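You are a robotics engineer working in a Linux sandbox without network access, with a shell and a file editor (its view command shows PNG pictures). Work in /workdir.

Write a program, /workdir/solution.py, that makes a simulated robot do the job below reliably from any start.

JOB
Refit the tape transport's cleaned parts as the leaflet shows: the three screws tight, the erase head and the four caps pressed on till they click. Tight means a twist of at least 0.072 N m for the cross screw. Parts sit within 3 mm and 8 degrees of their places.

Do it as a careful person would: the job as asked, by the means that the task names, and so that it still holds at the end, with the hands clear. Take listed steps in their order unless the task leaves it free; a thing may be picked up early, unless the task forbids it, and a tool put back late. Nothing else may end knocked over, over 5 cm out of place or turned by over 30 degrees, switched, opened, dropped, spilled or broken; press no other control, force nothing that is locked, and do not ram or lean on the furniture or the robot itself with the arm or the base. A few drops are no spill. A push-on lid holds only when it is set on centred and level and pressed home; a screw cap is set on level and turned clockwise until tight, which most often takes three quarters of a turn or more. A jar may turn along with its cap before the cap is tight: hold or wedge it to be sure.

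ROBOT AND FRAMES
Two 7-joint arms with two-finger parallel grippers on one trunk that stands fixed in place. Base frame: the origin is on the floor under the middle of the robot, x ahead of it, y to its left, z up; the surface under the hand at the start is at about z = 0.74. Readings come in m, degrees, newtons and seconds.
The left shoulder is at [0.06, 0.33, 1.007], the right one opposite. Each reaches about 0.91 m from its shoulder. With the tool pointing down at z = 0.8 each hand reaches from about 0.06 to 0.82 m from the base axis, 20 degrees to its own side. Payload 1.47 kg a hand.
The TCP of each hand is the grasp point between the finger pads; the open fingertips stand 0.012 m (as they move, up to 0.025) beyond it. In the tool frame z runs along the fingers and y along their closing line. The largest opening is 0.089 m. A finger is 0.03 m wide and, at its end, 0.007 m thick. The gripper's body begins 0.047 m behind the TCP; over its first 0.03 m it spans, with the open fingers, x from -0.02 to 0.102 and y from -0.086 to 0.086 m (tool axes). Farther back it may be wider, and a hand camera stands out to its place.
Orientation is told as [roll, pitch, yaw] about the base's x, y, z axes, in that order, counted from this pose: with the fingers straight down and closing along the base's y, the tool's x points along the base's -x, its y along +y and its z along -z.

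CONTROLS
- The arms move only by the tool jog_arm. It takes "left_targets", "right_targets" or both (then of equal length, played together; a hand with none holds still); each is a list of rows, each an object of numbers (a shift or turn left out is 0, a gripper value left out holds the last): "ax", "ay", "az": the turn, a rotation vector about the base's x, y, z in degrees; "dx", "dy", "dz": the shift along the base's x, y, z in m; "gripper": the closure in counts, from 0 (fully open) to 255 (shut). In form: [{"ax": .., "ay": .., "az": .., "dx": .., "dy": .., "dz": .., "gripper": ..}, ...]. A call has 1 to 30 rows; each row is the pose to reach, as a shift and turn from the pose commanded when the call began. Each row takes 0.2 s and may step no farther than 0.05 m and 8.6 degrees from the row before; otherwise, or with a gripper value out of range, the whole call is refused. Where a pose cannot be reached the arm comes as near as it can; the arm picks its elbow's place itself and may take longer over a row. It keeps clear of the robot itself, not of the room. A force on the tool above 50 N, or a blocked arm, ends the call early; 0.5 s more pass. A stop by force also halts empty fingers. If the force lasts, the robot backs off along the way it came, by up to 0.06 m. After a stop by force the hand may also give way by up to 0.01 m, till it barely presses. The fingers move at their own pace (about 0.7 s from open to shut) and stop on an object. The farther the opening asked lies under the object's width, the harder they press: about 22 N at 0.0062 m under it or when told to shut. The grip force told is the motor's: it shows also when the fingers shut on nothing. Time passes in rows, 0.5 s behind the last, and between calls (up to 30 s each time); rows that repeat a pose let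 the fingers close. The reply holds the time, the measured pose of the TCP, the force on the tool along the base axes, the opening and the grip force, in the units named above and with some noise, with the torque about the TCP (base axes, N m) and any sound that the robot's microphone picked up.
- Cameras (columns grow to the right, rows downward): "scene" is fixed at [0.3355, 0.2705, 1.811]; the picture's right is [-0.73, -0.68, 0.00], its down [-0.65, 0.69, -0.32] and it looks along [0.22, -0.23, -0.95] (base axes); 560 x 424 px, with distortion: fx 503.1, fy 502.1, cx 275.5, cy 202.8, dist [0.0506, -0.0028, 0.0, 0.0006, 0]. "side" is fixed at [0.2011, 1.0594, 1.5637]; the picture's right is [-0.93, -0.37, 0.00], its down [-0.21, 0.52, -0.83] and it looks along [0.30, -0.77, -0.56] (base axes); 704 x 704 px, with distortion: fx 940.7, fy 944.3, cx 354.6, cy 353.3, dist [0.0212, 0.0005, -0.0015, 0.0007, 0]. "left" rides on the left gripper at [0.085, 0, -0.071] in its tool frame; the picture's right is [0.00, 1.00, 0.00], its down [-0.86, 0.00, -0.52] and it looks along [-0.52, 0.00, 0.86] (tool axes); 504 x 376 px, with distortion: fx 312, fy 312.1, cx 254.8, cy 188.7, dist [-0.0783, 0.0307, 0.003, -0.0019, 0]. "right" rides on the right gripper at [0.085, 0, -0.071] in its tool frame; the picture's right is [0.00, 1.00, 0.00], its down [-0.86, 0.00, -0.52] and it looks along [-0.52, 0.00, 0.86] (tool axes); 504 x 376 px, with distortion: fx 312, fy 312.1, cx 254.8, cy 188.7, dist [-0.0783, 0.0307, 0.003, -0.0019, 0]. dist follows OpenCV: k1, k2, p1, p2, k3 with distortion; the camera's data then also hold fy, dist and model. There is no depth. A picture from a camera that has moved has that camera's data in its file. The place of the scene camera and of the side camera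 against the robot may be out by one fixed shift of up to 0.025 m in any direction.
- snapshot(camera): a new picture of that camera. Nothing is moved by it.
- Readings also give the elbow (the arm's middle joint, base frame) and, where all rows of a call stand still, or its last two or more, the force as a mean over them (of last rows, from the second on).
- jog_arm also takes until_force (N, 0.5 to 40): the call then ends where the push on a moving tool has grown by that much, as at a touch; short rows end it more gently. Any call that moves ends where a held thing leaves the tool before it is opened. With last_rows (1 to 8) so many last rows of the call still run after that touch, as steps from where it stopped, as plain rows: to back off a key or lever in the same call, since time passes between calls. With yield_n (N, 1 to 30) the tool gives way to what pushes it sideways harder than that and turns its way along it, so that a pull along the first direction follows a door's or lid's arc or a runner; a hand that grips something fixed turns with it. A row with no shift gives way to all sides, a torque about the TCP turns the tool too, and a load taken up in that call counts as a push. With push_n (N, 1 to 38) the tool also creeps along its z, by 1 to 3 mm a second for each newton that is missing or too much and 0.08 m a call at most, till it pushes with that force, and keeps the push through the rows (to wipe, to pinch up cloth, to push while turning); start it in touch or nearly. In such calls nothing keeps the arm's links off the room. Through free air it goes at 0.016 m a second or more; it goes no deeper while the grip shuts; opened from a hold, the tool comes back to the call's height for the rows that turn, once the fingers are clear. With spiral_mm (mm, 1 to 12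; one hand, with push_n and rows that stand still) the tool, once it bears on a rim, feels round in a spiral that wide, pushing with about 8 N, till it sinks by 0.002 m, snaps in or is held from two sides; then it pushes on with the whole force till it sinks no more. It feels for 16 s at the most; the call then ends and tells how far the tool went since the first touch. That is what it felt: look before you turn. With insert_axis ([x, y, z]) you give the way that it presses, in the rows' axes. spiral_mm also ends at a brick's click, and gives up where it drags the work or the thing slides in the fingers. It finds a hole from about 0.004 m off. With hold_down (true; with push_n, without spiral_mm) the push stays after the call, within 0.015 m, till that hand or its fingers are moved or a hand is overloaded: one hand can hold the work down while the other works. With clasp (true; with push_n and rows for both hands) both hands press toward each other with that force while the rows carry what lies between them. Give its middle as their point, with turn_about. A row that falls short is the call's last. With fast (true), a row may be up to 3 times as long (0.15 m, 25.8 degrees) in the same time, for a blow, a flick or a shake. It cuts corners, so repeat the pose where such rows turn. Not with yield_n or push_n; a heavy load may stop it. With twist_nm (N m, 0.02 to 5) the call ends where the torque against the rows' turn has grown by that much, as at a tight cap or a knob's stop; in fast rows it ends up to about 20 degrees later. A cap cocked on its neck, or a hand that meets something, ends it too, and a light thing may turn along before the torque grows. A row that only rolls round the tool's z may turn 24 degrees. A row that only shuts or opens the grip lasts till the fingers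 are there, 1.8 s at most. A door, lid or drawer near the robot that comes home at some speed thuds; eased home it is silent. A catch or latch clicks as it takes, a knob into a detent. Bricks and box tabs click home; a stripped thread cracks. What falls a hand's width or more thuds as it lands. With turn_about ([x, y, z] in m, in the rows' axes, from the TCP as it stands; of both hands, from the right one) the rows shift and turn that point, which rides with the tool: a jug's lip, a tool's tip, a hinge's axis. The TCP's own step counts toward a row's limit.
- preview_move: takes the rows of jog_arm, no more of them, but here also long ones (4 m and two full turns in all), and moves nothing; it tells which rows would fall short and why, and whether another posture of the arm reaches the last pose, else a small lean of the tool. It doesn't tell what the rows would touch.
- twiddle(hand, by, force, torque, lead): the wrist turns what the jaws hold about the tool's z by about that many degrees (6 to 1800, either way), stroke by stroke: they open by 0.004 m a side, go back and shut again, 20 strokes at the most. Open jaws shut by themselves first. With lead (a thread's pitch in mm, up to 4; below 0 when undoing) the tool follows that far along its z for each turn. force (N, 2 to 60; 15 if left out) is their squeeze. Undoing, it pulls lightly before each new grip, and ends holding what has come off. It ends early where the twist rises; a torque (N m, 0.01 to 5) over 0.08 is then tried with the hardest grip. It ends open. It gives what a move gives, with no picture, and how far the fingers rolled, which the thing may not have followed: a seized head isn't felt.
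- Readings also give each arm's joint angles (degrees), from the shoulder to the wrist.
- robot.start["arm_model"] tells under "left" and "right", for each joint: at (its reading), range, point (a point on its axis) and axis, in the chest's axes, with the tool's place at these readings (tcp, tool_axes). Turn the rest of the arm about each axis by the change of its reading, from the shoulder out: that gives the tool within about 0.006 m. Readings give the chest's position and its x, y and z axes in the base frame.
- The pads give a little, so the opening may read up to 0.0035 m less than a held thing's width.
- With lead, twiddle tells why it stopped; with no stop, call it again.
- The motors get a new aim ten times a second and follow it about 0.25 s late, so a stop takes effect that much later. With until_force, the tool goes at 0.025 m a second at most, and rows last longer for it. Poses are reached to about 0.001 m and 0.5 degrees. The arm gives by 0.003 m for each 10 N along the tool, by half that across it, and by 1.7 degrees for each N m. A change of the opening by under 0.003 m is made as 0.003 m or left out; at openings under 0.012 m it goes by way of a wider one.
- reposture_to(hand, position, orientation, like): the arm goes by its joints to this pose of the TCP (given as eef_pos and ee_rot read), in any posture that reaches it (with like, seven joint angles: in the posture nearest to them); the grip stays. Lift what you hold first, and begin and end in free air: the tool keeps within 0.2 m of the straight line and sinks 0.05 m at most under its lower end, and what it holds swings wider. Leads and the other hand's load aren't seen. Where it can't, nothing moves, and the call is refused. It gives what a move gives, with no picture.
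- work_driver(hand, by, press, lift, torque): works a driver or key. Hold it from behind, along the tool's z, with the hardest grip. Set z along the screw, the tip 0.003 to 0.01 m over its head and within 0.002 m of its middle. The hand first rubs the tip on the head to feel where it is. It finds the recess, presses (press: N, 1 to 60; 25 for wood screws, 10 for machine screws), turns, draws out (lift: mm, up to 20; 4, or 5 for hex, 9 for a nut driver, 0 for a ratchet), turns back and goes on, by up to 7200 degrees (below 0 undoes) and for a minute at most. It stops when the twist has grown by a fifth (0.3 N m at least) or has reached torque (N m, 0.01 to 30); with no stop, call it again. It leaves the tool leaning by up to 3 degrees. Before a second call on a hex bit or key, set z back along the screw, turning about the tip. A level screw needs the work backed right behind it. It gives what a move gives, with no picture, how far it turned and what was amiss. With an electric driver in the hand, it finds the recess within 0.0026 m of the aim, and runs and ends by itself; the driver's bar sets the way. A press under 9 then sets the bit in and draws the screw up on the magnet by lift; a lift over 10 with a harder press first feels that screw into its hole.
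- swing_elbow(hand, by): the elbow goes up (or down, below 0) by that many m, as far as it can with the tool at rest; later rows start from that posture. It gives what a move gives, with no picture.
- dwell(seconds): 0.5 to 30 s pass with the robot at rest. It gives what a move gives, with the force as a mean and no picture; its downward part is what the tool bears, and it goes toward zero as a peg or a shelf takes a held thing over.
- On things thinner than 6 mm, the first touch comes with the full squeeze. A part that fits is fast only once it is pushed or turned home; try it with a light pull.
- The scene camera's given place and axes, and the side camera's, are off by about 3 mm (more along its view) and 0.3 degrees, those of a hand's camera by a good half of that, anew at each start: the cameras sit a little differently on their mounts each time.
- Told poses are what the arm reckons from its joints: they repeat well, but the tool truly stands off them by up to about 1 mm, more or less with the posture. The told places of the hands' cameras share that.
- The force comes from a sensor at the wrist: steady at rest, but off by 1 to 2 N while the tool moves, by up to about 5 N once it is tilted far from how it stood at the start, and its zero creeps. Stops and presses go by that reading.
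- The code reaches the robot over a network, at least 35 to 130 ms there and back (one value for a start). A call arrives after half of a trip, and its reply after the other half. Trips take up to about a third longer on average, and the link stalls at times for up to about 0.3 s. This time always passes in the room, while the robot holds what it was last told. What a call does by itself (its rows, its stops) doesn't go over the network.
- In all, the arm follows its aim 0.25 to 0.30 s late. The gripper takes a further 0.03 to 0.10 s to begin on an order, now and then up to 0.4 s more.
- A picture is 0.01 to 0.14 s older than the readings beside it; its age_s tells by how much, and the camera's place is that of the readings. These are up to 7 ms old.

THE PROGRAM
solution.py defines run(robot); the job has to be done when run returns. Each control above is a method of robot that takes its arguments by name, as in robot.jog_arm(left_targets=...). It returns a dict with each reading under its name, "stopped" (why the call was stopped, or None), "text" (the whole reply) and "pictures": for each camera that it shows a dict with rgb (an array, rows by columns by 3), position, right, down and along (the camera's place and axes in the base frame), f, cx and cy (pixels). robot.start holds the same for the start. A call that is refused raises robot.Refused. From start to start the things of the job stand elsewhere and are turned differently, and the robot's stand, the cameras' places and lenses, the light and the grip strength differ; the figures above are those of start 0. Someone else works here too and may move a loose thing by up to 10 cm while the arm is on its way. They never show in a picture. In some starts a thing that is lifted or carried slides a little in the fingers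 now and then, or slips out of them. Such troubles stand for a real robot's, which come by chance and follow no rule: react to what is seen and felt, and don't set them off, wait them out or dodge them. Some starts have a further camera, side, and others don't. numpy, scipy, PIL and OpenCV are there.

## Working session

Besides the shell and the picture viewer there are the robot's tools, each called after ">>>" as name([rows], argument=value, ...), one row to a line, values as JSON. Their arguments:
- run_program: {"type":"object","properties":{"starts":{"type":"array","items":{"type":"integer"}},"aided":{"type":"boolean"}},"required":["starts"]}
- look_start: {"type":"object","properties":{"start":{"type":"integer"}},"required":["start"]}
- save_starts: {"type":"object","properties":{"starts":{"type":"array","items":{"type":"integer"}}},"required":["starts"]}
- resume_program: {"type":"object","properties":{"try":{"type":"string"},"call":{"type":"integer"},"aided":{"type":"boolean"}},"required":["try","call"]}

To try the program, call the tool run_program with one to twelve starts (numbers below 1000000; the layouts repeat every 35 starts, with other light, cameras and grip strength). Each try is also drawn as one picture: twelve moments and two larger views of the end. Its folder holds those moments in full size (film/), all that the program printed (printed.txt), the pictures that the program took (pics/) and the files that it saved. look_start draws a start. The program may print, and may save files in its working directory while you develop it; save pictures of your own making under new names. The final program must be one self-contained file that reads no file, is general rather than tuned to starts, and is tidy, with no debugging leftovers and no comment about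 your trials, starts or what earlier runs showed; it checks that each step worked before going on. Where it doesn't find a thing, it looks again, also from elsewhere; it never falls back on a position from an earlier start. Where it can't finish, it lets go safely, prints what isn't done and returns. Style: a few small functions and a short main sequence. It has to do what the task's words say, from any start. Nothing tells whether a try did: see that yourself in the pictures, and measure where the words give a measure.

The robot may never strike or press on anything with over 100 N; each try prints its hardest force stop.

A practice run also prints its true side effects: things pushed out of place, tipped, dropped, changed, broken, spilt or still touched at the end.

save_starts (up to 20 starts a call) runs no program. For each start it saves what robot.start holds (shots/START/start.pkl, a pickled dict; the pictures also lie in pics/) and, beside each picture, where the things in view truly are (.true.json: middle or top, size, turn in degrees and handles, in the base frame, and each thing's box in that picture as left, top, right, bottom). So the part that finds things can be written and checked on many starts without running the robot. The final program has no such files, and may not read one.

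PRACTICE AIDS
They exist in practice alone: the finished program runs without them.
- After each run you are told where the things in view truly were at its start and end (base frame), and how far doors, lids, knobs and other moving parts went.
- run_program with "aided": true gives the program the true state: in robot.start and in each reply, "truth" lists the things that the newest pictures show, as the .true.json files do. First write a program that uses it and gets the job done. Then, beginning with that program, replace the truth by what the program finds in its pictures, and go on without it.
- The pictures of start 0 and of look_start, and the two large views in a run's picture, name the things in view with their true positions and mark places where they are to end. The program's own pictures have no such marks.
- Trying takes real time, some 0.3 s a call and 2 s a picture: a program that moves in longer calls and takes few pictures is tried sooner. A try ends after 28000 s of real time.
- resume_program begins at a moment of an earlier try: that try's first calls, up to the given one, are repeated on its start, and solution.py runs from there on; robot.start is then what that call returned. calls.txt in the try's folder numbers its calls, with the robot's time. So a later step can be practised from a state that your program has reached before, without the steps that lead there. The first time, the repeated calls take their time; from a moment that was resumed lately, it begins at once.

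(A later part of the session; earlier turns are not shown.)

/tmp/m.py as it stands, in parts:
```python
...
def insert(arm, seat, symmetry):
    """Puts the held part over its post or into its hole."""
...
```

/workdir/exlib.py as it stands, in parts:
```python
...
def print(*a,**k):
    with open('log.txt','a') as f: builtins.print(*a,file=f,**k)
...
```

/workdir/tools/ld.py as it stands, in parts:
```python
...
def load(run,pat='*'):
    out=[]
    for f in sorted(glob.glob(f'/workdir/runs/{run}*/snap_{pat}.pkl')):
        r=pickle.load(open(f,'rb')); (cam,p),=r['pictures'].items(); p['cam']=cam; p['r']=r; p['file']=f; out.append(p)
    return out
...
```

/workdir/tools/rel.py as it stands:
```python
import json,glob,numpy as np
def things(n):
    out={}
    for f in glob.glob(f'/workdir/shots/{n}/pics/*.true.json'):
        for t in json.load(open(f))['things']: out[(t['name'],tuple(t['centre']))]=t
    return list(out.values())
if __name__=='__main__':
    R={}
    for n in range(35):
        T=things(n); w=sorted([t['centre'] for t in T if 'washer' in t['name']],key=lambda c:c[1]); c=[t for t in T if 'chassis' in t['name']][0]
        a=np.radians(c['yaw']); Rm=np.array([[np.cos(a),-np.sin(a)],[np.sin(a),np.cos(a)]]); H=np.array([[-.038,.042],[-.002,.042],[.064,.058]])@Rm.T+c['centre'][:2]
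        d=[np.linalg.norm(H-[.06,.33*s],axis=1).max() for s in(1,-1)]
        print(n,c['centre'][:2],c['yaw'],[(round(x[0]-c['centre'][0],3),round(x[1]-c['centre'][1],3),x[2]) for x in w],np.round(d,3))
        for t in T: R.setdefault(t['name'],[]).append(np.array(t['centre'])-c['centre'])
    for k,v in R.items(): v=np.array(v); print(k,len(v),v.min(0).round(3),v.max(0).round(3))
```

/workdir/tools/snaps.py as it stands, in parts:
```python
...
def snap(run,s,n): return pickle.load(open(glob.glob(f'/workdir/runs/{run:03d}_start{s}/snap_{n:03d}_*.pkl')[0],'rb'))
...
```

```bash
cd /workdir; cat dev/trace.py; for s in 0 21 22; do ls -la runs/029_start$s | head; tail -3 runs/029_start$s/printed.txt 2>/dev/null; done; cat tools/snaps.py tools/restock.py tools/omos.py
```

```text
# ================================================================ development tracing
import builtins, pickle, time, traceback, sys, warnings
warnings.simplefilter("ignore", UserWarning)
np.set_printoptions(suppress=True, linewidth=200, precision=4)
DEV = dict(n=0, depth=0, t=0, calls=0, t0=time.time(), fits=[], quiet=0)


def log(*a):
    with open("log.txt", "a") as f:
        builtins.print(f"{DEV['t']:7.1f} #{DEV['calls']:<4d}" + " " * DEV["depth"], *a, file=f)


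def pp(p):
    return (p[:3, 3] * 1e3).round(1).tolist() + Rotation.from_matrix(p[:3, :3]).as_euler("xyz", degrees=True).round(1).tolist()


def dd(a, b):
    d = difference(a, b)
    return (d[:3] * 1e3).round(1).tolist() + np.degrees(d[3:]).round(1).tolist()


NAMES = {id(v): k for k, v in list(globals().items()) if isinstance(v, Shape)}
NAMES.update({id(k.shape): k.name for k in LOOSE_KINDS})


def brief(x):
    if isinstance(x, (Seat, Kind)):
        return x.name
    if isinstance(x, Arm):
        return x.side[0].upper()
    if isinstance(x, Thing):
        return f"<{x.kind.name} {pp(x.pose)} {np.round(getattr(x, 'note', ()), 2).tolist()}>"
    if isinstance(x, np.ndarray):
        return str(pp(x)) if x.shape == (4, 4) else str((x * 1e3).round(1).tolist()) if x.size < 7 else "arr"
    if isinstance(x, (tuple, list)):
        return "(" + ", ".join(brief(v) for v in x[:6]) + ")"
    if isinstance(x, (float, np.floating)):
        return f"{x:.4g}"
    return str(x) if isinstance(x, (int, str, bool, np.bool_)) or x is None else "."


def traced(name, owner=None, show=True):
    inner = getattr(owner, name) if owner else globals()[name]

    def outer(*a, **k):
        log(name, *[brief(x) for x in a] if show else [], *[f"{n}={brief(v)}" for n, v in k.items()])
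        DEV["depth"] += 1
        c0 = time.process_time()
        try:
            out = inner(*a, **k)
            cpu = time.process_time() - c0
            if out is not None or cpu > 20:
                log("->", brief(out), f"cpu {cpu:.0f}" * (cpu > 3))
            return out
        except Exception as e:
            if not getattr(e, "told", 0):
                log("!!", type(e).__name__, e, "" if isinstance(e, Trouble) else traceback.format_exc(limit=-4))
                e.told = 1
            raise
        finally:
            DEV["depth"] -= 1
    setattr(owner, name, outer) if owner else globals().__setitem__(name, outer)


def _call(self, control, _inner=Arm.call, **k):
    before, tool_before = self.read('joint angles'), self.pose
    out = _inner(self, control, **k)
    DEV["t"] = self.reply["t"]
    DEV["calls"] += 1
    text = " | ".join(l for l in self.reply["text"].split("\n") if not l.startswith(("left_", "right_", "t:", "chest", "left joints", "right joints")))
    text = text.replace("the force on the tool changed by as much as was asked; the commanded pose now lies on the row's line, as far along as the tool got", "FORCE")
    opts = {n: v for n, v in k.items() if not n.endswith("targets") and n not in ("hand", "position", "orientation", "like")}
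    rows = k.get(self.side + "_targets", [])
    if control == 'swing_elbow':
        log('swing', k, before.tolist(), self.read('joint angles').tolist(), 'tool moved', dd(tool_before, self.pose))
    if text or opts or out or (rows and "gripper" in rows[0] and len(rows) == 2) or abs(self.read("contact_force")).max() > 6:
        log(f". {self.side[0].upper()} {control[:4]} {len(rows)} {opts} {(self.read('eef_pos') * 1e3).round(1).tolist()} F{self.read('contact_force').tolist()} T{self.read('wrist_torque').tolist()} w{self.width * 1e3:.1f}/{self.read('finger_force')}", text[:400])
    with open("moves.txt", "a") as f:
        builtins.print(DEV["t"], DEV["calls"], self.side[0], control, len(rows), pp(self.pose), self.read("joint angles").tolist(), self.read("contact_force").tolist(), self.width, round(time.time() - DEV["t0"]), file=f)
    return out


def _look(self, _inner=Arm.look):
    snapshot, got = self.robot.snapshot, {}

    class Spy:
        def snapshot(_, **k):
            got.update(snapshot(**k))
            return got
    robot, self.robot = self.robot, Spy()
    try:
        view = _inner(self)
    finally:
        self.robot = robot
    DEV["calls"] += 1
    view.n = DEV["n"]
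    DEV["n"] += 1
    d = {k: v for k, v in self.reply.items() if k != "pictures"}
    d.update(pictures=got["pictures"], tool=self.pose, width=self.width, side=self.side, mount=self.mount, held=self.held and (self.held.kind.name, self.held.pose))
    if self.bench:
        b = self.bench
        d["bench"] = dict(mat=b.mat, chassis=b.chassis, loose=[(t.kind.name, t.pose) for t in b.loose], fitted=[(s.name, t.pose) for s, t in b.fitted.items()])
    pickle.dump(d, open(f"snap_{view.n:03d}_{self.side[0]}.pkl", "wb"))
    return view


def _best_fit(shape, guesses, views, *a, _inner=best_fit, **k):
    pose, agreement = _inner(shape, guesses, views, *a, **k)
    if not DEV["quiet"]:
        log(f"fit {NAMES.get(id(shape))} v{[getattr(v, 'n', -1) for v in views]} moved {dd(guesses[0], pose)} agree {agreement.mean():.2f} n{len(agreement)}")
        with open("fits.pkl", "ab") as f:
            pickle.dump((NAMES.get(id(shape)), [getattr(v, "n", -1) for v in views], guesses[0], pose), f)
    return pose, agreement


def _recognise(*a, _inner=recognise):
    DEV["quiet"] += 1
    try:
        return _inner(*a)
    finally:
        DEV["quiet"] -= 1


def _take_stock(bench, views, _inner=take_stock):
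    c0 = time.process_time()
    _inner(bench, views)
    log("stock v", views[0].n, "chassis", pp(bench.chassis), "missing", [k.name for k in LOOSE_KINDS for _ in range(bench.missing(k))], f"cpu {time.process_time() - c0:.0f}")


def _run(robot, _inner=run):
    try:
        _inner(robot)
    except Exception:
        log("CRASH", traceback.format_exc(limit=-5))
        builtins.print("CRASH")
    log("end; real", round(time.time() - DEV["t0"]), "cpu", round(time.process_time()))


Arm.call, Arm.look, best_fit, recognise, take_stock, run = _call, _look, _best_fit, _recognise, _take_stock, _run
for _name in "feel_in push_home misfit make_room survey inspect locate plan pick clear_way lay_down insert press sight_seat recover refit hand_over stow_driver gauge tighten stroke work aim_driver pass_driver fetch_driver tighten_screws choose_worker drag sight_driver".split():
    if _name in globals():
        traced(_name)
total 7972
drwxr-xr-x  4 agent agent   4096 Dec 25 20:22 .
drwxr-xr-x 83 agent agent   4096 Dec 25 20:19 ..
drwxr-xr-x  2 agent agent   4096 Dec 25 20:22 .link
-rw-r--r--  1 agent agent    894 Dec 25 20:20 fits.pkl
-rw-r--r--  1 agent agent    345 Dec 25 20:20 log.txt
-rw-r--r--  1 agent agent   4203 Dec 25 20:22 moves.txt
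drwxr-xr-x  2 agent agent   4096 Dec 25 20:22 pics
-rw-r--r--  1 agent agent      0 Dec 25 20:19 printed.txt
-rw-r--r--  1 agent agent 571489 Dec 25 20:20 snap_000_l.pkl
total 7972
drwxr-xr-x  4 agent agent   4096 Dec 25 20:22 .
drwxr-xr-x 83 agent agent   4096 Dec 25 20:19 ..
drwxr-xr-x  2 agent agent   4096 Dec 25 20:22 .link
-rw-r--r--  1 agent agent    894 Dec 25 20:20 fits.pkl
-rw-r--r--  1 agent agent    347 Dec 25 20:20 log.txt
-rw-r--r--  1 agent agent   4209 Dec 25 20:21 moves.txt
drwxr-xr-x  2 agent agent   4096 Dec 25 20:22 pics
-rw-r--r--  1 agent agent      0 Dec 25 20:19 printed.txt
-rw-r--r--  1 agent agent 571483 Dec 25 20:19 snap_000_l.pkl
total 7972
drwxr-xr-x  4 agent agent   4096 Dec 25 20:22 .
drwxr-xr-x 83 agent agent   4096 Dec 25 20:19 ..
drwxr-xr-x  2 agent agent   4096 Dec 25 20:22 .link
-rw-r--r--  1 agent agent    894 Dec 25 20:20 fits.pkl
-rw-r--r--  1 agent agent    343 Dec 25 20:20 log.txt
-rw-r--r--  1 agent agent   4197 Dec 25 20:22 moves.txt
drwxr-xr-x  2 agent agent   4096 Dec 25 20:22 pics
-rw-r--r--  1 agent agent      0 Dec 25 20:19 printed.txt
-rw-r--r--  1 agent agent 571499 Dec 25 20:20 snap_000_l.pkl
import sys,glob,pickle
sys.path.insert(0,'/workdir/tools')
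from dev import *
M=env(); globals().update({k:v for k,v in M.items() if k[0]!='_' and k not in('np','cv2','side','run')})
def snap(run,s,n): return pickle.load(open(glob.glob(f'/workdir/runs/{run:03d}_start{s}/snap_{n:03d}_*.pkl')[0],'rb'))
def nsnaps(run,s): return len(glob.glob(f'/workdir/runs/{run:03d}_start{s}/snap_*.pkl'))
def view_of(d,mount=None):
    return View(d['pictures'][d['side']],d['tool']@(d['mount'] if mount is None else mount),[(fingers(d['width']),d['tool']),(palm(FULL),d['tool'])])
def told(d):
    p=d['pictures'][d['side']]; P=shift(p['position']); P[:3,:3]=np.array([p['right'],p['down'],p['along']]).T; return P
def dd(a,b):
    d=difference(a,b); return np.r_[d[:3]*1e3,np.degrees(d[3:])].round(2)
KINDS={k.name:k for k in LOOSE_KINDS}; SEATS={s.name:s for s in [DRUM_SEAT,AUDIO_SEAT,*SCREW_SEATS,*LATER_SEATS]}
def bench_of(d):
    b=d['bench']; B=Bench(b['mat']); B.chassis=b['chassis']; B.loose=[Thing(KINDS[n],p) for n,p in b['loose']]; B.fitted={SEATS[n]:Thing(SEATS[n].kind,p) for n,p in b['fitted']}; return B
def fits(run,s):
    out=[]; f=open(f'/workdir/runs/{run:03d}_start{s}/fits.pkl','rb')
    while True:
        try: out.append(pickle.load(f))
        except EOFError: return out
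"""python tools/restock.py run starts [first view] : reruns the first survey of runs"""
import sys,time; sys.path.insert(0,'/workdir/tools')
from snaps import *
from rel import things
run=int(sys.argv[1]); v0=int(sys.argv[3]) if len(sys.argv)>3 else 2
for s in map(int,sys.argv[2].split(',')):
    ds=[snap(run,s,n) for n in range(v0,v0+12)]; b=bench_of(ds[-1]); views=[view_of(d) for d in ds]; b.mat=fit_mat(b.mat,views); t0=time.time(); take_stock(b,views)
    bad=[t['name'] for t in things(s%35) if 'chassis' not in t['name'] and any(k.name in t['name'] for k in LOOSE_KINDS) and not any(p.kind.name in t['name'] and np.linalg.norm((p.middle-t['centre'])[:2])<.004 for p in b.loose)] if v0==2 else []
    print(s,f'{time.time()-t0:.0f}s','missing',[k.name for k in LOOSE_KINDS if b.missing(k)],'off',bad,[((p.middle*1e3).round().tolist()[:2],round(float(p.merit)),round(float(p.note[0]),2)) for p in b.loose if p.kind is CROSS_SCREW],flush=True)
"""python tools/omos.py run start v0 [x0 x1 y0 y1] : ortho mosaic of a survey, with the noted screws ringed"""
import sys,os; sys.path.insert(0,'/workdir/tools')
from snaps import *
run,s,v0=map(int,sys.argv[1:4]); x0,x1,y0,y1=map(float,sys.argv[4:8]) if len(sys.argv)>4 else (400,900,-720,100); k=float(os.environ.get('K',1.7))
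G=np.stack(np.broadcast_arrays(*np.ogrid[x1:x0:-1/k,y1:y0:-1/k],748.),-1)*MM; out=np.zeros((*G.shape[:2],3),np.uint8); best=np.full(G.shape[:2],9.)
for n in range(v0,v0+12):
    d=snap(run,s,n); v=view_of(d); u=np.float32(v.project(G)); im=d['pictures'][d['side']]['rgb']; ok=(u[...,0]>2)&(u[...,0]<501)&(u[...,1]>2)&(u[...,1]<373)&((G-v.eye)@v.pose[:3,2]>.05)
    hide=np.ones((1,376,504),np.float32)
    for sh,p in v.screens: blank_out(hide,v,sh.solids,p)
    ok&=cv2.remap(hide[0],u[...,0],u[...,1],cv2.INTER_NEAREST)>0; c=np.where(ok,np.linalg.norm(G-v.eye,axis=2),9); m=c<best; best[m]=c[m]; out[m]=cv2.remap(im,u[...,0],u[...,1],cv2.INTER_CUBIC)[m]
out=np.uint8(255*(out/255)**.75); b=snap(run,s,min(v0+12,nsnaps(run,s)-1))['bench']
for name,p in b['loose']:
    m=apply(p,KINDS[name].shape.middle)*1e3; cv2.circle(out,(int((y1-m[1])*k),int((x1-m[0])*k)),int(16*k) if name=='screw' else 2,(255,0,0),1)
cv2.imwrite('/workdir/v/a.png',out[...,::-1])
```

```bash
cd /workdir; ls shots/14 shots/14/pics; python - <<'E'
import json,glob
for f in sorted(glob.glob('shots/14/pics/*.true.json')):
    d=json.load(open(f))
    print(f)
    for t in (d if isinstance(d,list) else d.get('things',d)):
        print('  ',json.dumps(t)[:260])
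E
ls runs/029_start14 runs/029_start14/film
```

```text
shots/14:
pics
start.pkl

shots/14/pics:
000_left.json
000_left.png
000_left.true.json
000_right.json
000_right.png
000_right.true.json
000_scene.json
000_scene.png
000_scene.true.json
000_side.json
000_side.png
000_side.true.json
shots/14/pics/000_left.true.json
   {"name": "tape transport chassis", "centre": [0.62, -0.015, 0.781], "size": [0.24, 0.17, 0.066], "yaw": -67.0, "tilt": 0, "foot_top_z": [0.748, 0.813], "box": [4, 153, 228, 291]}
   {"name": "thrust washer", "centre": [0.613, 0.18, 0.756], "size": [0.022, 0.022, 0.002], "yaw": -90.0, "tilt": 0, "foot_top_z": [0.755, 0.757], "box": [257, 223, 274, 237]}
   {"name": "supply reel table", "centre": [0.703, 0.18, 0.759], "size": [0.054, 0.054, 0.022], "yaw": -90.0, "tilt": 0, "foot_top_z": [0.748, 0.77], "box": [246, 260, 282, 289]}
   {"name": "thrust washer", "centre": [0.613, 0.24, 0.756], "size": [0.022, 0.022, 0.002], "yaw": -90.0, "tilt": 0, "foot_top_z": [0.755, 0.757], "box": [302, 223, 318, 237]}
   {"name": "take-up reel table", "centre": [0.622, 0.475, 0.751], "size": [0.054, 0.054, 0.022], "yaw": 79.0, "tilt": 0, "foot_top_z": [0.74, 0.762], "box": [448, 212, 489, 246]}
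   {"name": "idler wheel", "centre": [0.679, 0.273, 0.754], "size": [0.032, 0.032, 0.012], "yaw": -6.0, "tilt": 0, "foot_top_z": [0.748, 0.76], "box": [316, 254, 339, 275]}
   {"name": "pinch roller", "centre": [0.567, 0.196, 0.758], "size": [0.021, 0.021, 0.02], "yaw": -152.0, "tilt": 0, "foot_top_z": [0.748, 0.768], "box": [270, 191, 287, 213]}
   {"name": "guide roller", "centre": [0.483, 0.432, 0.751], "size": [0.016, 0.016, 0.022], "yaw": -79.0, "tilt": 0, "foot_top_z": [0.74, 0.762], "box": [466, 131, 490, 150]}
   {"name": "guide roller", "centre": [0.534, 0.332, 0.759], "size": [0.016, 0.016, 0.022], "yaw": -5.0, "tilt": 0, "foot_top_z": [0.748, 0.77], "box": [380, 170, 400, 191]}
   {"name": "guide roller", "centre": [0.338, 0.213, 0.751], "size": [0.016, 0.016, 0.022], "yaw": -38.0, "tilt": 0, "foot_top_z": [0.74, 0.762], "box": [295, -6, 316, 4]}
   {"name": "head drum", "centre": [0.73, 0.403, 0.754], "size": [0.058, 0.058, 0.012], "yaw": -120.0, "tilt": 0, "foot_top_z": [0.748, 0.76]}
   {"name": "audio head", "centre": [0.769, -0.34, 0.763], "size": [0.046, 0.016, 0.032], "yaw": -154.0, "tilt": 20, "foot_top_z": [0.74, 0.786]}
   {"name": "retaining cap", "centre": [0.633, -0.259, 0.753], "size": [0.014, 0.014, 0.011], "yaw": -119.0, "tilt": 0, "foot_top_z": [0.748, 0.759]}
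   {"name": "retaining cap", "centre": [0.624, -0.332, 0.753], "size": [0.014, 0.014, 0.011], "yaw": -64.0, "tilt": 0, "foot_top_z": [0.748, 0.759]}
   {"name": "retaining cap", "centre": [0.779, -0.059, 0.745], "size": [0.014, 0.014, 0.011], "yaw": 136.0, "tilt": 0, "foot_top_z": [0.74, 0.751]}
   {"name": "retaining cap", "centre": [0.761, -0.419, 0.753], "size": [0.014, 0.014, 0.011], "yaw": 9.0, "tilt": 0, "foot_top_z": [0.748, 0.759]}
shots/14/pics/000_right.true.json
   {"name": "tape transport chassis", "centre": [0.62, -0.015, 0.781], "size": [0.24, 0.17, 0.066], "yaw": -67.0, "tilt": 0, "foot_top_z": [0.748, 0.813], "box": [242, 170, 407, 294]}
   {"name": "thrust washer", "centre": [0.613, 0.18, 0.756], "size": [0.022, 0.022, 0.002], "yaw": -90.0, "tilt": 0, "foot_top_z": [0.755, 0.757], "box": [430, 223, 443, 233]}
   {"name": "supply reel table", "centre": [0.703, 0.18, 0.759], "size": [0.054, 0.054, 0.022], "yaw": -90.0, "tilt": 0, "foot_top_z": [0.748, 0.77], "box": [411, 252, 436, 275]}
   {"name": "thrust washer", "centre": [0.613, 0.24, 0.756], "size": [0.022, 0.022, 0.002], "yaw": -90.0, "tilt": 0, "foot_top_z": [0.755, 0.757], "box": [462, 223, 475, 233]}
   {"name": "take-up reel table", "centre": [0.622, 0.475, 0.751], "size": [0.054, 0.054, 0.022], "yaw": 79.0, "tilt": 0, "foot_top_z": [0.74, 0.762]}
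   {"name": "idler wheel", "centre": [0.679, 0.273, 0.754], "size": [0.032, 0.032, 0.012], "yaw": -6.0, "tilt": 0, "foot_top_z": [0.748, 0.76], "box": [462, 247, 483, 263]}
   {"name": "pinch roller", "centre": [0.567, 0.196, 0.758], "size": [0.021, 0.021, 0.02], "yaw": -152.0, "tilt": 0, "foot_top_z": [0.748, 0.768], "box": [445, 199, 463, 215]}
   {"name": "guide roller", "centre": [0.483, 0.432, 0.751], "size": [0.016, 0.016, 0.022], "yaw": -79.0, "tilt": 0, "foot_top_z": [0.74, 0.762]}
   {"name": "guide roller", "centre": [0.534, 0.332, 0.759], "size": [0.016, 0.016, 0.022], "yaw": -5.0, "tilt": 0, "foot_top_z": [0.748, 0.77]}
   {"name": "guide roller", "centre": [0.338, 0.213, 0.751], "size": [0.016, 0.016, 0.022], "yaw": -38.0, "tilt": 0, "foot_top_z": [0.74, 0.762], "box": [505, 56, 511, 68]}
   {"name": "head drum", "centre": [0.73, 0.403, 0.754], "size": [0.058, 0.058, 0.012], "yaw": -120.0, "tilt": 0, "foot_top_z": [0.748, 0.76], "box": [508, 267, 513, 283]}
   {"name": "audio head", "centre": [0.769, -0.34, 0.763], "size": [0.046, 0.016, 0.032], "yaw": -154.0, "tilt": 20, "foot_top_z": [0.74, 0.786], "box": [142, 281, 163, 304]}
   {"name": "retaining cap", "centre": [0.633, -0.259, 0.753], "size": [0.014, 0.014, 0.011], "yaw": -119.0, "tilt": 0, "foot_top_z": [0.748, 0.759], "box": [181, 232, 190, 242]}
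   {"name": "retaining cap", "centre": [0.624, -0.332, 0.753], "size": [0.014, 0.014, 0.011], "yaw": -64.0, "tilt": 0, "foot_top_z": [0.748, 0.759], "box": [139, 228, 149, 238]}
   {"name": "retaining cap", "centre": [0.779, -0.059, 0.745], "size": [0.014, 0.014, 0.011], "yaw": 136.0, "tilt": 0, "foot_top_z": [0.74, 0.751], "box": [290, 287, 297, 295]}
   {"name": "retaining cap", "centre": [0.761, -0.419, 0.753], "size": [0.014, 0.014, 0.011], "yaw": 9.0, "tilt": 0, "foot_top_z": [0.748, 0.759]}
shots/14/pics/000_scene.true.json
   {"name": "tape transport chassis", "centre": [0.62, -0.015, 0.781], "size": [0.24, 0.17, 0.066], "yaw": -67.0, "tilt": 0, "foot_top_z": [0.748, 0.813], "box": [267, 100, 394, 195]}
   {"name": "thrust washer", "centre": [0.613, 0.18, 0.756], "size": [0.022, 0.022, 0.002], "yaw": -90.0, "tilt": 0, "foot_top_z": [0.755, 0.757], "box": [249, 195, 259, 205]}
   {"name": "supply reel table", "centre": [0.703, 0.18, 0.759], "size": [0.054, 0.054, 0.022], "yaw": -90.0, "tilt": 0, "foot_top_z": [0.748, 0.77], "box": [225, 155, 250, 179]}
   {"name": "thrust washer", "centre": [0.613, 0.24, 0.756], "size": [0.022, 0.022, 0.002], "yaw": -90.0, "tilt": 0, "foot_top_z": [0.755, 0.757], "box": [224, 207, 234, 216]}
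   {"name": "take-up reel table", "centre": [0.622, 0.475, 0.751], "size": [0.054, 0.054, 0.022], "yaw": 79.0, "tilt": 0, "foot_top_z": [0.74, 0.762], "box": [116, 241, 142, 267]}
   {"name": "idler wheel", "centre": [0.679, 0.273, 0.754], "size": [0.032, 0.032, 0.012], "yaw": -6.0, "tilt": 0, "foot_top_z": [0.748, 0.76], "box": [197, 185, 212, 199]}
   {"name": "pinch roller", "centre": [0.567, 0.196, 0.758], "size": [0.021, 0.021, 0.02], "yaw": -152.0, "tilt": 0, "foot_top_z": [0.748, 0.768], "box": [251, 215, 261, 226]}
   {"name": "guide roller", "centre": [0.483, 0.432, 0.751], "size": [0.016, 0.016, 0.022], "yaw": -79.0, "tilt": 0, "foot_top_z": [0.74, 0.762], "box": [166, 299, 176, 308]}
   {"name": "guide roller", "centre": [0.534, 0.332, 0.759], "size": [0.016, 0.016, 0.022], "yaw": -5.0, "tilt": 0, "foot_top_z": [0.748, 0.77], "box": [200, 256, 209, 266]}
   {"name": "guide roller", "centre": [0.338, 0.213, 0.751], "size": [0.016, 0.016, 0.022], "yaw": -38.0, "tilt": 0, "foot_top_z": [0.74, 0.762], "box": [291, 317, 299, 325]}
   {"name": "head drum", "centre": [0.73, 0.403, 0.754], "size": [0.058, 0.058, 0.012], "yaw": -120.0, "tilt": 0, "foot_top_z": [0.748, 0.76], "box": [127, 183, 155, 210]}
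   {"name": "audio head", "centre": [0.769, -0.34, 0.763], "size": [0.046, 0.016, 0.032], "yaw": -154.0, "tilt": 20, "foot_top_z": [0.74, 0.786], "box": [411, 47, 431, 66]}
   {"name": "retaining cap", "centre": [0.633, -0.259, 0.753], "size": [0.014, 0.014, 0.011], "yaw": -119.0, "tilt": 0, "foot_top_z": [0.748, 0.759], "box": [416, 113, 423, 120]}
   {"name": "retaining cap", "centre": [0.624, -0.332, 0.753], "size": [0.014, 0.014, 0.011], "yaw": -64.0, "tilt": 0, "foot_top_z": [0.748, 0.759], "box": [445, 104, 452, 111]}
   {"name": "retaining cap", "centre": [0.779, -0.059, 0.745], "size": [0.014, 0.014, 0.011], "yaw": 136.0, "tilt": 0, "foot_top_z": [0.74, 0.751], "box": [312, 98, 318, 105]}
   {"name": "retaining cap", "centre": [0.761, -0.419, 0.753], "size": [0.014, 0.014, 0.011], "yaw": 9.0, "tilt": 0, "foot_top_z": [0.748, 0.759], "box": [447, 45, 454, 52]}
shots/14/pics/000_side.true.json
   {"name": "tape transport chassis", "centre": [0.62, -0.015, 0.781], "size": [0.24, 0.17, 0.066], "yaw": -67.0, "tilt": 0, "foot_top_z": [0.748, 0.813], "box": [217, 244, 375, 374]}
   {"name": "thrust washer", "centre": [0.613, 0.18, 0.756], "size": [0.022, 0.022, 0.002], "yaw": -90.0, "tilt": 0, "foot_top_z": [0.755, 0.757], "box": [283, 396, 300, 408]}
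   {"name": "supply reel table", "centre": [0.703, 0.18, 0.759], "size": [0.054, 0.054, 0.022], "yaw": -90.0, "tilt": 0, "foot_top_z": [0.748, 0.77], "box": [206, 388, 246, 422]}
   {"name": "thrust washer", "centre": [0.613, 0.24, 0.756], "size": [0.022, 0.022, 0.002], "yaw": -90.0, "tilt": 0, "foot_top_z": [0.755, 0.757], "box": [281, 429, 298, 443]}
   {"name": "take-up reel table", "centre": [0.622, 0.475, 0.751], "size": [0.054, 0.054, 0.022], "yaw": 79.0, "tilt": 0, "foot_top_z": [0.74, 0.762], "box": [245, 590, 297, 643]}
   {"name": "idler wheel", "centre": [0.679, 0.273, 0.754], "size": [0.032, 0.032, 0.012], "yaw": -6.0, "tilt": 0, "foot_top_z": [0.748, 0.76], "box": [223, 446, 249, 470]}
   {"name": "pinch roller", "centre": [0.567, 0.196, 0.758], "size": [0.021, 0.021, 0.02], "yaw": -152.0, "tilt": 0, "foot_top_z": [0.748, 0.768], "box": [317, 399, 334, 419]}
   {"name": "guide roller", "centre": [0.483, 0.432, 0.751], "size": [0.016, 0.016, 0.022], "yaw": -79.0, "tilt": 0, "foot_top_z": [0.74, 0.762], "box": [393, 561, 408, 583]}
   {"name": "guide roller", "centre": [0.534, 0.332, 0.759], "size": [0.016, 0.016, 0.022], "yaw": -5.0, "tilt": 0, "foot_top_z": [0.748, 0.77], "box": [345, 482, 359, 504]}
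   {"name": "guide roller", "centre": [0.338, 0.213, 0.751], "size": [0.016, 0.016, 0.022], "yaw": -38.0, "tilt": 0, "foot_top_z": [0.74, 0.762], "box": [489, 409, 503, 429]}
   {"name": "head drum", "centre": [0.73, 0.403, 0.754], "size": [0.058, 0.058, 0.012], "yaw": -120.0, "tilt": 0, "foot_top_z": [0.748, 0.76], "box": [152, 526, 206, 579]}
   {"name": "audio head", "centre": [0.769, -0.34, 0.763], "size": [0.046, 0.016, 0.032], "yaw": -154.0, "tilt": 20, "foot_top_z": [0.74, 0.786], "box": [212, 188, 237, 212]}
   {"name": "retaining cap", "centre": [0.633, -0.259, 0.753], "size": [0.014, 0.014, 0.011], "yaw": -119.0, "tilt": 0, "foot_top_z": [0.748, 0.759], "box": [287, 221, 295, 230]}
   {"name": "retaining cap", "centre": [0.624, -0.332, 0.753], "size": [0.014, 0.014, 0.011], "yaw": -64.0, "tilt": 0, "foot_top_z": [0.748, 0.759], "box": [294, 199, 302, 208]}
   {"name": "retaining cap", "centre": [0.779, -0.059, 0.745], "size": [0.014, 0.014, 0.011], "yaw": 136.0, "tilt": 0, "foot_top_z": [0.74, 0.751], "box": [192, 293, 202, 304]}
   {"name": "retaining cap", "centre": [0.761, -0.419, 0.753], "size": [0.014, 0.014, 0.011], "yaw": 9.0, "tilt": 0, "foot_top_z": [0.748, 0.759], "box": [227, 177, 235, 185]}
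runs/029_start14:
calls.txt
film
film.png
fits.pkl
log.txt
moves.txt
pics
printed.txt
snap_000_l.pkl
snap_001_r.pkl
snap_002_l.pkl
snap_003_l.pkl
snap_004_l.pkl
snap_005_l.pkl
snap_006_l.pkl
snap_007_l.pkl
snap_008_r.pkl
snap_009_r.pkl
snap_010_r.pkl
snap_011_r.pkl
snap_012_r.pkl
snap_013_r.pkl
snap_014_r.pkl
snap_015_r.pkl
snap_016_l.pkl
snap_017_l.pkl
snap_018_l.pkl
snap_019_l.pkl
snap_020_l.pkl
snap_021_l.pkl
snap_022_r.pkl
snap_023_r.pkl
snap_024_r.pkl
snap_025_r.pkl
snap_026_r.pkl
snap_027_r.pkl
snap_028_l.pkl
snap_029_l.pkl
snap_030_l.pkl
snap_031_l.pkl
snap_032_l.pkl
snap_033_r.pkl
snap_034_r.pkl
snap_035_r.pkl
snap_036_r.pkl
snap_037_r.pkl
snap_038_r.pkl
snap_039_r.pkl
snap_040_r.pkl
snap_041_r.pkl
snap_042_r.pkl
snap_043_r.pkl
snap_044_r.pkl
snap_045_r.pkl
snap_046_r.pkl
snap_047_r.pkl
snap_048_r.pkl
snap_049_r.pkl
snap_050_r.pkl
snap_051_r.pkl
snap_052_r.pkl
snap_053_r.pkl
snap_054_r.pkl
snap_055_l.pkl
snap_056_l.pkl
snap_057_l.pkl
snap_058_l.pkl
snap_059_l.pkl
snap_060_l.pkl
snap_061_r.pkl
snap_062_r.pkl
snap_063_r.pkl
snap_064_r.pkl
snap_065_r.pkl
snap_066_r.pkl
snap_067_r.pkl
snap_068_r.pkl
snap_069_r.pkl
snap_070_r.pkl
snap_071_r.pkl
snap_072_r.pkl
snap_073_r.pkl
snap_074_r.pkl
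snap_075_r.pkl
snap_076_r.pkl
snap_077_r.pkl
snap_078_r.pkl
snap_079_r.pkl
snap_080_r.pkl
snap_081_r.pkl
snap_082_l.pkl
snap_083_l.pkl
snap_084_l.pkl
snap_085_l.pkl
snap_086_l.pkl
snap_087_l.pkl
snap_088_l.pkl
snap_089_l.pkl
snap_090_l.pkl
snap_091_l.pkl
snap_092_l.pkl
snap_093_l.pkl
snap_094_l.pkl
solution.py

runs/029_start14/film:
00_0s.png
01_23s.png
02_88s.png
03_113s.png
04_139s.png
05_176s.png
06_275s.png
07_351s.png
08_442s.png
09_546s.png
10_760s.png
11_878s.png
```

View /workdir/runs/029_start14/film.png

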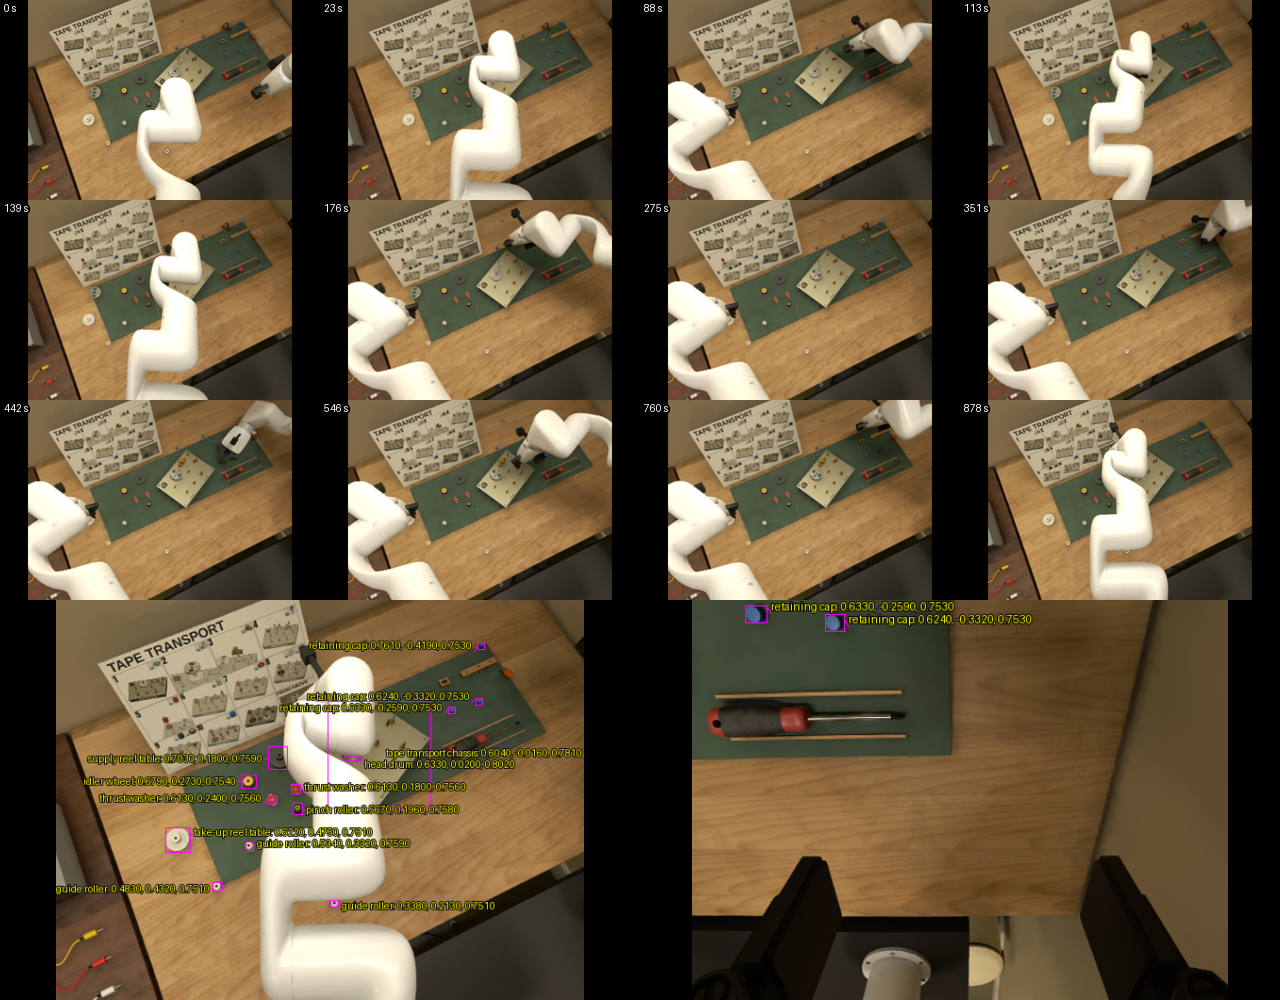

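```bash
cd /workdir; grep -n "stock\|locate\|inspect screw\|-> <screw" runs/029_start14/log.txt | cut -c1-220 | head -60; cat tools/spot.py
```

```text
6:   55.9 #46    stock v 2 chassis [619.9, -14.5, 779.8, 0.1, 0.0, -66.7] missing ['screw'] cpu 43
19:  184.8 #105    stock v 16 chassis [603.9, -16.0, 779.5, 0.1, 0.1, -63.2] missing ['screw'] cpu 43
23:  184.8 #105   locate . head drum
49:  270.1 #135   locate . audio head
91:  380.5 #187   locate . screw
97:  391.4 #195     -> <screw [743.2, -392.9, 750.0, -0.0, -82.5, 7.0] [0.36, 1.53, 1.0]> 
98:  391.4 #195    -> <screw [743.2, -392.9, 750.0, -0.0, -82.5, 7.0] [0.36, 1.53, 1.0]> 
115:  432.1 #217    -> <screw [605.4, -201.1, 749.9, -0.0, -82.5, 116.5] [0.32, 1.31, 1.0]> 
144:  503.3 #258   locate . screw
146:  512.4 #264     -> <screw [790.9, -214.8, 742.0, -0.0, -82.5, -5.8] [0.37, 1.33, 1.0]> 
147:  512.4 #264    -> <screw [790.9, -214.8, 742.0, -0.0, -82.5, -5.8] [0.37, 1.33, 1.0]> 
159:  591.9 #312    stock v 49 chassis [604.0, -16.1, 779.6, 0.1, 0.0, -63.2] missing ['screw'] cpu 20
161:  591.9 #312   locate . screw
164:  625.1 #320     -> <screw [657.8, -230.5, 750.0, -0.0, -82.5, 81.2] [0.4, 1.94, 1.0]> 
165:  625.1 #320    -> <screw [657.8, -230.5, 750.0, -0.0, -82.5, 81.2] [0.4, 1.94, 1.0]> 
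182:  660.6 #341    -> <screw [605.2, -201.5, 749.9, 0.0, -82.5, 118.9] [0.35, 1.32, 1.0]> 
211:  703.5 #368   locate . screw
220:  791.0 #431     stock v 76 chassis [604.1, -16.2, 779.8, 0.1, -0.0, -63.2] missing [] cpu 27
225:  830.7 #439     -> <screw [552.1, -228.7, 756.8, 180.0, -87.8, 90.7] [0.28, 1.31, 0.0]> 
226:  830.7 #439    -> <screw [552.1, -228.7, 756.8, 180.0, -87.8, 90.7] [0.28, 1.31, 0.0]> cpu 38
231:  842.0 #440   locate . screw
233:  850.5 #446     -> <screw [550.5, -223.2, 759.4, 180.0, -74.2, 85.6] [0.25, 1.66, 0.0]> 
234:  850.5 #446    -> <screw [550.5, -223.2, 759.4, 180.0, -74.2, 85.6] [0.25, 1.66, 0.0]> 
"""python tools/spot.py run start x y z [n] : the n nearest views of a spot, cropped"""
import sys,os; sys.path.insert(0,'/workdir/tools')
from snaps import *
run,s=map(int,sys.argv[1:3]); P=np.array(list(map(float,sys.argv[3:6])))*MM; N=int(sys.argv[6]) if len(sys.argv)>6 else 4; lo,hi=map(int,os.environ.get('V','0:9999').split(':'))
c=[]
for n in range(lo,min(hi,nsnaps(run,s))):
    d=snap(run,s,n); v=view_of(d)
    if v.shows(P[None],15)[0]: c.append((np.linalg.norm(v.eye-P),n))
ims=[]; S=int(os.environ.get('S',330)); H=int(os.environ.get('H',45))
for _,n in sorted(sorted(c)[:N],key=lambda x:x[1]):
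    d=snap(run,s,n); v=view_of(d); u=v.project(P[None])[0]; k=S/(2*H); A=np.array([[k,0,S/2-k*u[0]],[0,k,S/2-k*u[1]]])
    im=cv2.warpAffine(d['pictures'][d['side']]['rgb'],A,(S,S),flags=cv2.INTER_CUBIC); im=np.uint8(255*(im/255)**.75); cv2.putText(im,f'{s}:{n}',(3,14),0,.5,(255,255,0),1); ims.append(im)
while len(ims)%4: ims.append(ims[0]*0)
cv2.imwrite('/workdir/v/a.png',np.vstack([np.hstack(ims[i:i+4]) for i in range(0,len(ims),4)])[...,::-1])
```

```bash
cd /workdir; sed -n 144,166p runs/029_start14/log.txt | cut -c1-260; python - <<'E'
import sys; sys.path.insert(0,'tools')
from snaps import *
for n in (14,28,48,61,62,75,88):
    b=snap(29,14,n)['bench']
    print(n,[(p[:3,3]*1e3).round().tolist() for k,p in b['loose'] if k=='screw'])
E
```

```text
  503.3 #258   locate . screw
  503.3 #258    inspect . screw [781.1, -213.2, 743.3]
  512.4 #264     -> <screw [790.9, -214.8, 742.0, -0.0, -82.5, -5.8] [0.37, 1.33, 1.0]> 
  512.4 #264    -> <screw [790.9, -214.8, 742.0, -0.0, -82.5, -5.8] [0.37, 1.33, 1.0]> 
  512.4 #264   plan . <screw [790.9, -214.8, 742.0, -0.0, -82.5, -5.8] [0.37, 1.33, 1.0]> (left drum screw) 0
  512.4 #264    -> (R, [779.6, -213.6, 767.6, 180.0, -15.0, -5.8], <screw [4.4, 0.0, 27.7, 180.0, -67.5, 180.0] []>, 0.0084, 0.0174, [605.2, -201.7, 750.0, -0.0, 82.5, -60.0]) 
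  512.4 #264   pick <screw [790.9, -214.8, 742.0, -0.0, -82.5, -5.8] [0.37, 1.33, 1.0]> R [779.6, -213.6, 767.6, 180.0, -15.0, -5.8] <screw [4.4, 0.0, 27.7, 180.0, -67.5, 180.0] []> 0.0084 0.0174
  522.6 #267    . R jog_ 10 {'until_force': 5} [779.7, -213.0, 772.2] F[0.4, -0.3, 0.1] T[0.02, 0.06, 0.0] w17.3/0.1 
  524.5 #268    . R jog_ 6 {'until_force': 3} [780.3, -213.7, 768.3] F[1.4, 0.1, 1.8] T[0.06, 0.06, -0.03] w17.3/0.3 
  525.8 #269    . R jog_ 2 {} [780.0, -213.5, 768.1] F[-0.1, 0.7, 2.3] T[0.02, 0.12, -0.02] w8.8/27.7 
  527.5 #270   lay_down R [605.2, -201.7, 750.0, -0.0, 82.5, -60.0]
  532.3 #272    . R jog_ 7 {} [661.2, -212.3, 800.8] F[0.7, -0.1, 0.1] T[-0.02, 0.09, -0.01] w0.0/20.2 stopped in row 7 (right hand): the held thing left the tool; the commanded pose is now the measured one
  532.3 #272    !! Trouble the right arm stopped: stopped in row 7 (right hand): the held thing left the tool; the commanded pose is now the measured one 
  532.3 #272   recover .
  534.6 #273   survey .
  591.9 #312    stock v 49 chassis [604.0, -16.1, 779.6, 0.1, 0.0, -63.2] missing ['screw'] cpu 20
  591.9 #312    -> None cpu 22
  591.9 #312   locate . screw
  591.9 #312    inspect . screw [656.0, -239.4, 751.2]
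  623.8 #318     . R jog_ 2 {} [646.1, -199.8, 804.5] F[0.7, 0.1, -0.4] T[-0.03, 0.08, -0.03] w88.7/0.1 
  625.1 #320     -> <screw [657.8, -230.5, 750.0, -0.0, -82.5, 81.2] [0.4, 1.94, 1.0]> 
  625.1 #320    -> <screw [657.8, -230.5, 750.0, -0.0, -82.5, 81.2] [0.4, 1.94, 1.0]> 
  625.1 #320   plan . <screw [657.8, -230.5, 750.0, -0.0, -82.5, 81.2] [0.4, 1.94, 1.0]> (left drum screw) 0.5
14 [[744.0, -392.0, 750.0], [790.0, -215.0, 742.0]]
28 [[743.0, -392.0, 750.0], [791.0, -215.0, 742.0]]
48 [[791.0, -215.0, 742.0]]
61 [[658.0, -230.0, 750.0]]
62 [[658.0, -230.0, 750.0]]
75 []
88 [[566.0, -222.0, 770.0]]
```

```bash
cd /workdir; K=3.2 python tools/omos.py 29 14 2 600 880 -560 -160
```

```text
(no output)
```

View /workdir/v/a.png

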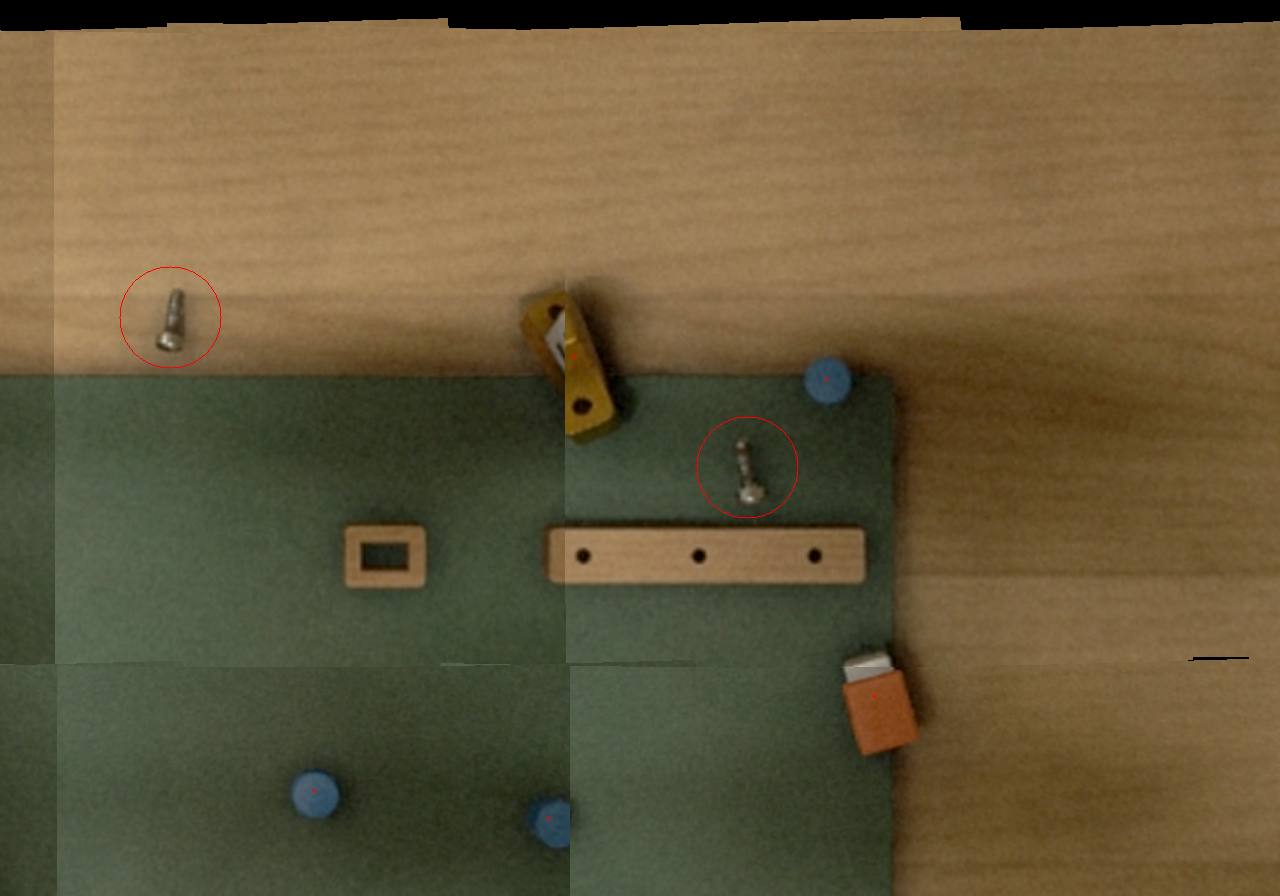

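```bash
cd /workdir; python - <<'E'
import cv2,numpy as np,json
def ortho(png,js,x0,x1,y0,y1,k,z=.745):
    c=json.load(open(js)); im=cv2.imread(png)
    G=np.stack(np.broadcast_arrays(*np.ogrid[x1:x0:-1/k,y1:y0:-1/k],z*1e3),-1)*1e-3-np.array(c['position'])
    x,y,d=[G@np.array(c[n]) for n in('right','down','along')]; x/=d;y/=d; r2=x*x+y*y; g=1+c['dist'][0]*r2+c['dist'][1]*r2*r2
    return cv2.remap(im,np.float32(x*g*c['f']+c['cx']),np.float32(y*g*c['fy']+c['cy']),cv2.INTER_CUBIC)
a=ortho('shots/14/pics/000_side.png','shots/14/pics/000_side.json',400,1000,-700,50,1.0)
b=ortho('shots/14/pics/000_scene.png','shots/14/pics/000_scene.json',400,1000,-700,50,1.0)
cv2.imwrite('v/a.png',np.uint8(255*(np.hstack([a,b])/255)**.7))
E
```

```text
(no output)
```

View /workdir/v/a.png

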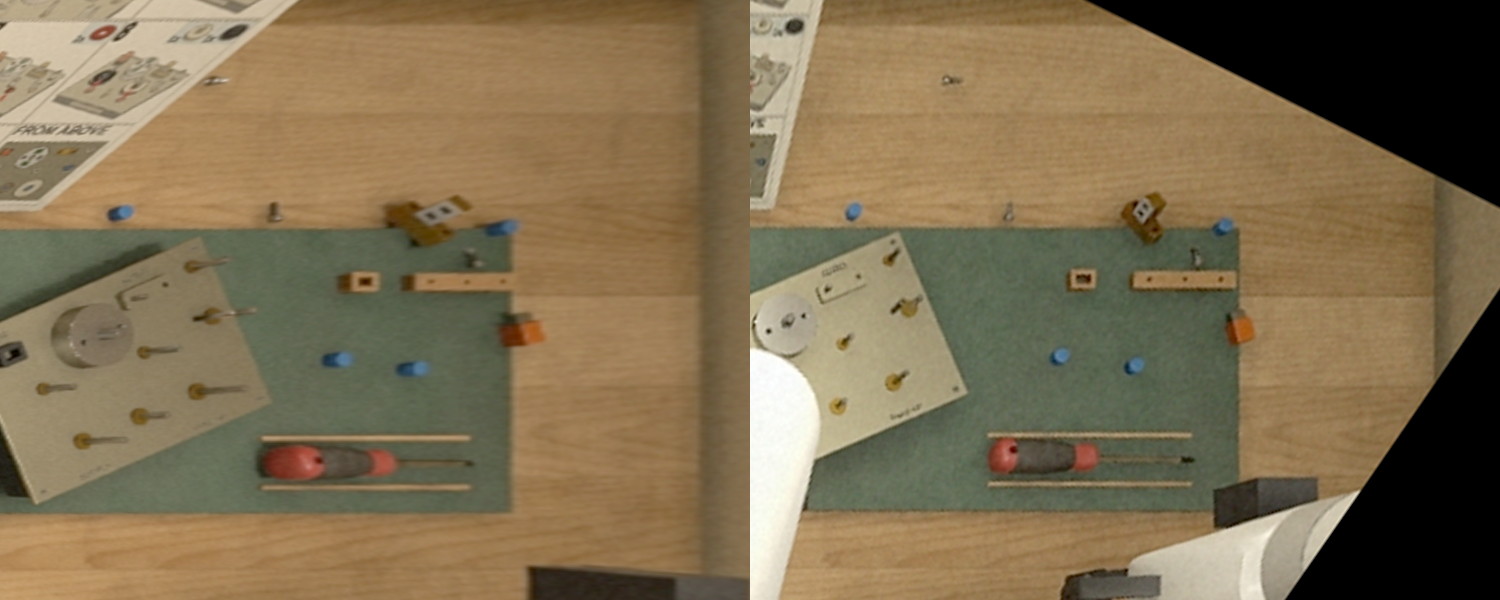

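>>> save_starts(starts=[49,84,119])

```text
shots/49: start.pkl, pics/000_scene.true.json, pics/000_right.true.json, pics/000_left.true.json, pics/000_side.true.json
shots/84: start.pkl, pics/000_scene.true.json, pics/000_right.true.json, pics/000_left.true.json, pics/000_side.true.json
shots/119: start.pkl, pics/000_scene.true.json, pics/000_right.true.json, pics/000_left.true.json, pics/000_side.true.json
```

```bash
cd /workdir; ls shots | tr '\n' ' '; cat > tools/fixo.py <<'E'
"""python tools/fixo.py starts x0 x1 y0 y1 k cols [cam]: ortho views from fixed cameras"""
import cv2,numpy as np,json,sys,os
def ortho(png,js,x0,x1,y0,y1,k,z=.745):
    c=json.load(open(js)); im=cv2.imread(png)
    G=np.stack(np.broadcast_arrays(*np.ogrid[x1:x0:-1/k,y1:y0:-1/k],z*1e3),-1)*1e-3-np.array(c['position'])
    x,y,d=[G@np.array(c[n]) for n in('right','down','along')]; x/=d;y/=d; r2=x*x+y*y; g=1+c['dist'][0]*r2+c['dist'][1]*r2*r2
    return cv2.remap(im,np.float32(x*g*c['f']+c['cx']),np.float32(y*g*c['fy']+c['cy']),cv2.INTER_CUBIC)
S=list(range(*map(int,sys.argv[1].split(':')))) if ':' in sys.argv[1] else list(map(int,sys.argv[1].split(',')))
box=list(map(float,sys.argv[2:7])); cols=int(sys.argv[7]); cam=sys.argv[8] if len(sys.argv)>8 else 'scene'; ims=[]
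for s in S:
    c=cam if os.path.exists(f'shots/{s}/pics/000_{cam}.png') else 'scene'
    im=ortho(f'shots/{s}/pics/000_{c}.png',f'shots/{s}/pics/000_{c}.json',*box); im=np.uint8(255*(im/255)**.7); cv2.putText(im,f'{s}{c[:2]}',(3,16),0,.6,(0,255,255),2); ims.append(im)
while len(ims)%cols: ims.append(ims[0]*0)
cv2.imwrite('v/a.png',np.vstack([np.hstack(ims[i:i+cols]) for i in range(0,len(ims),cols)]))
E
python tools/fixo.py 14,49,84,119 560 1020 -660 50 0.9 2
```

```text
0 1 10 11 119 12 13 14 15 16 17 18 19 2 20 21 22 23 24 25 26 27 28 29 3 30 31 32 33 34 4 49 5 6 7 8 84 9 
```

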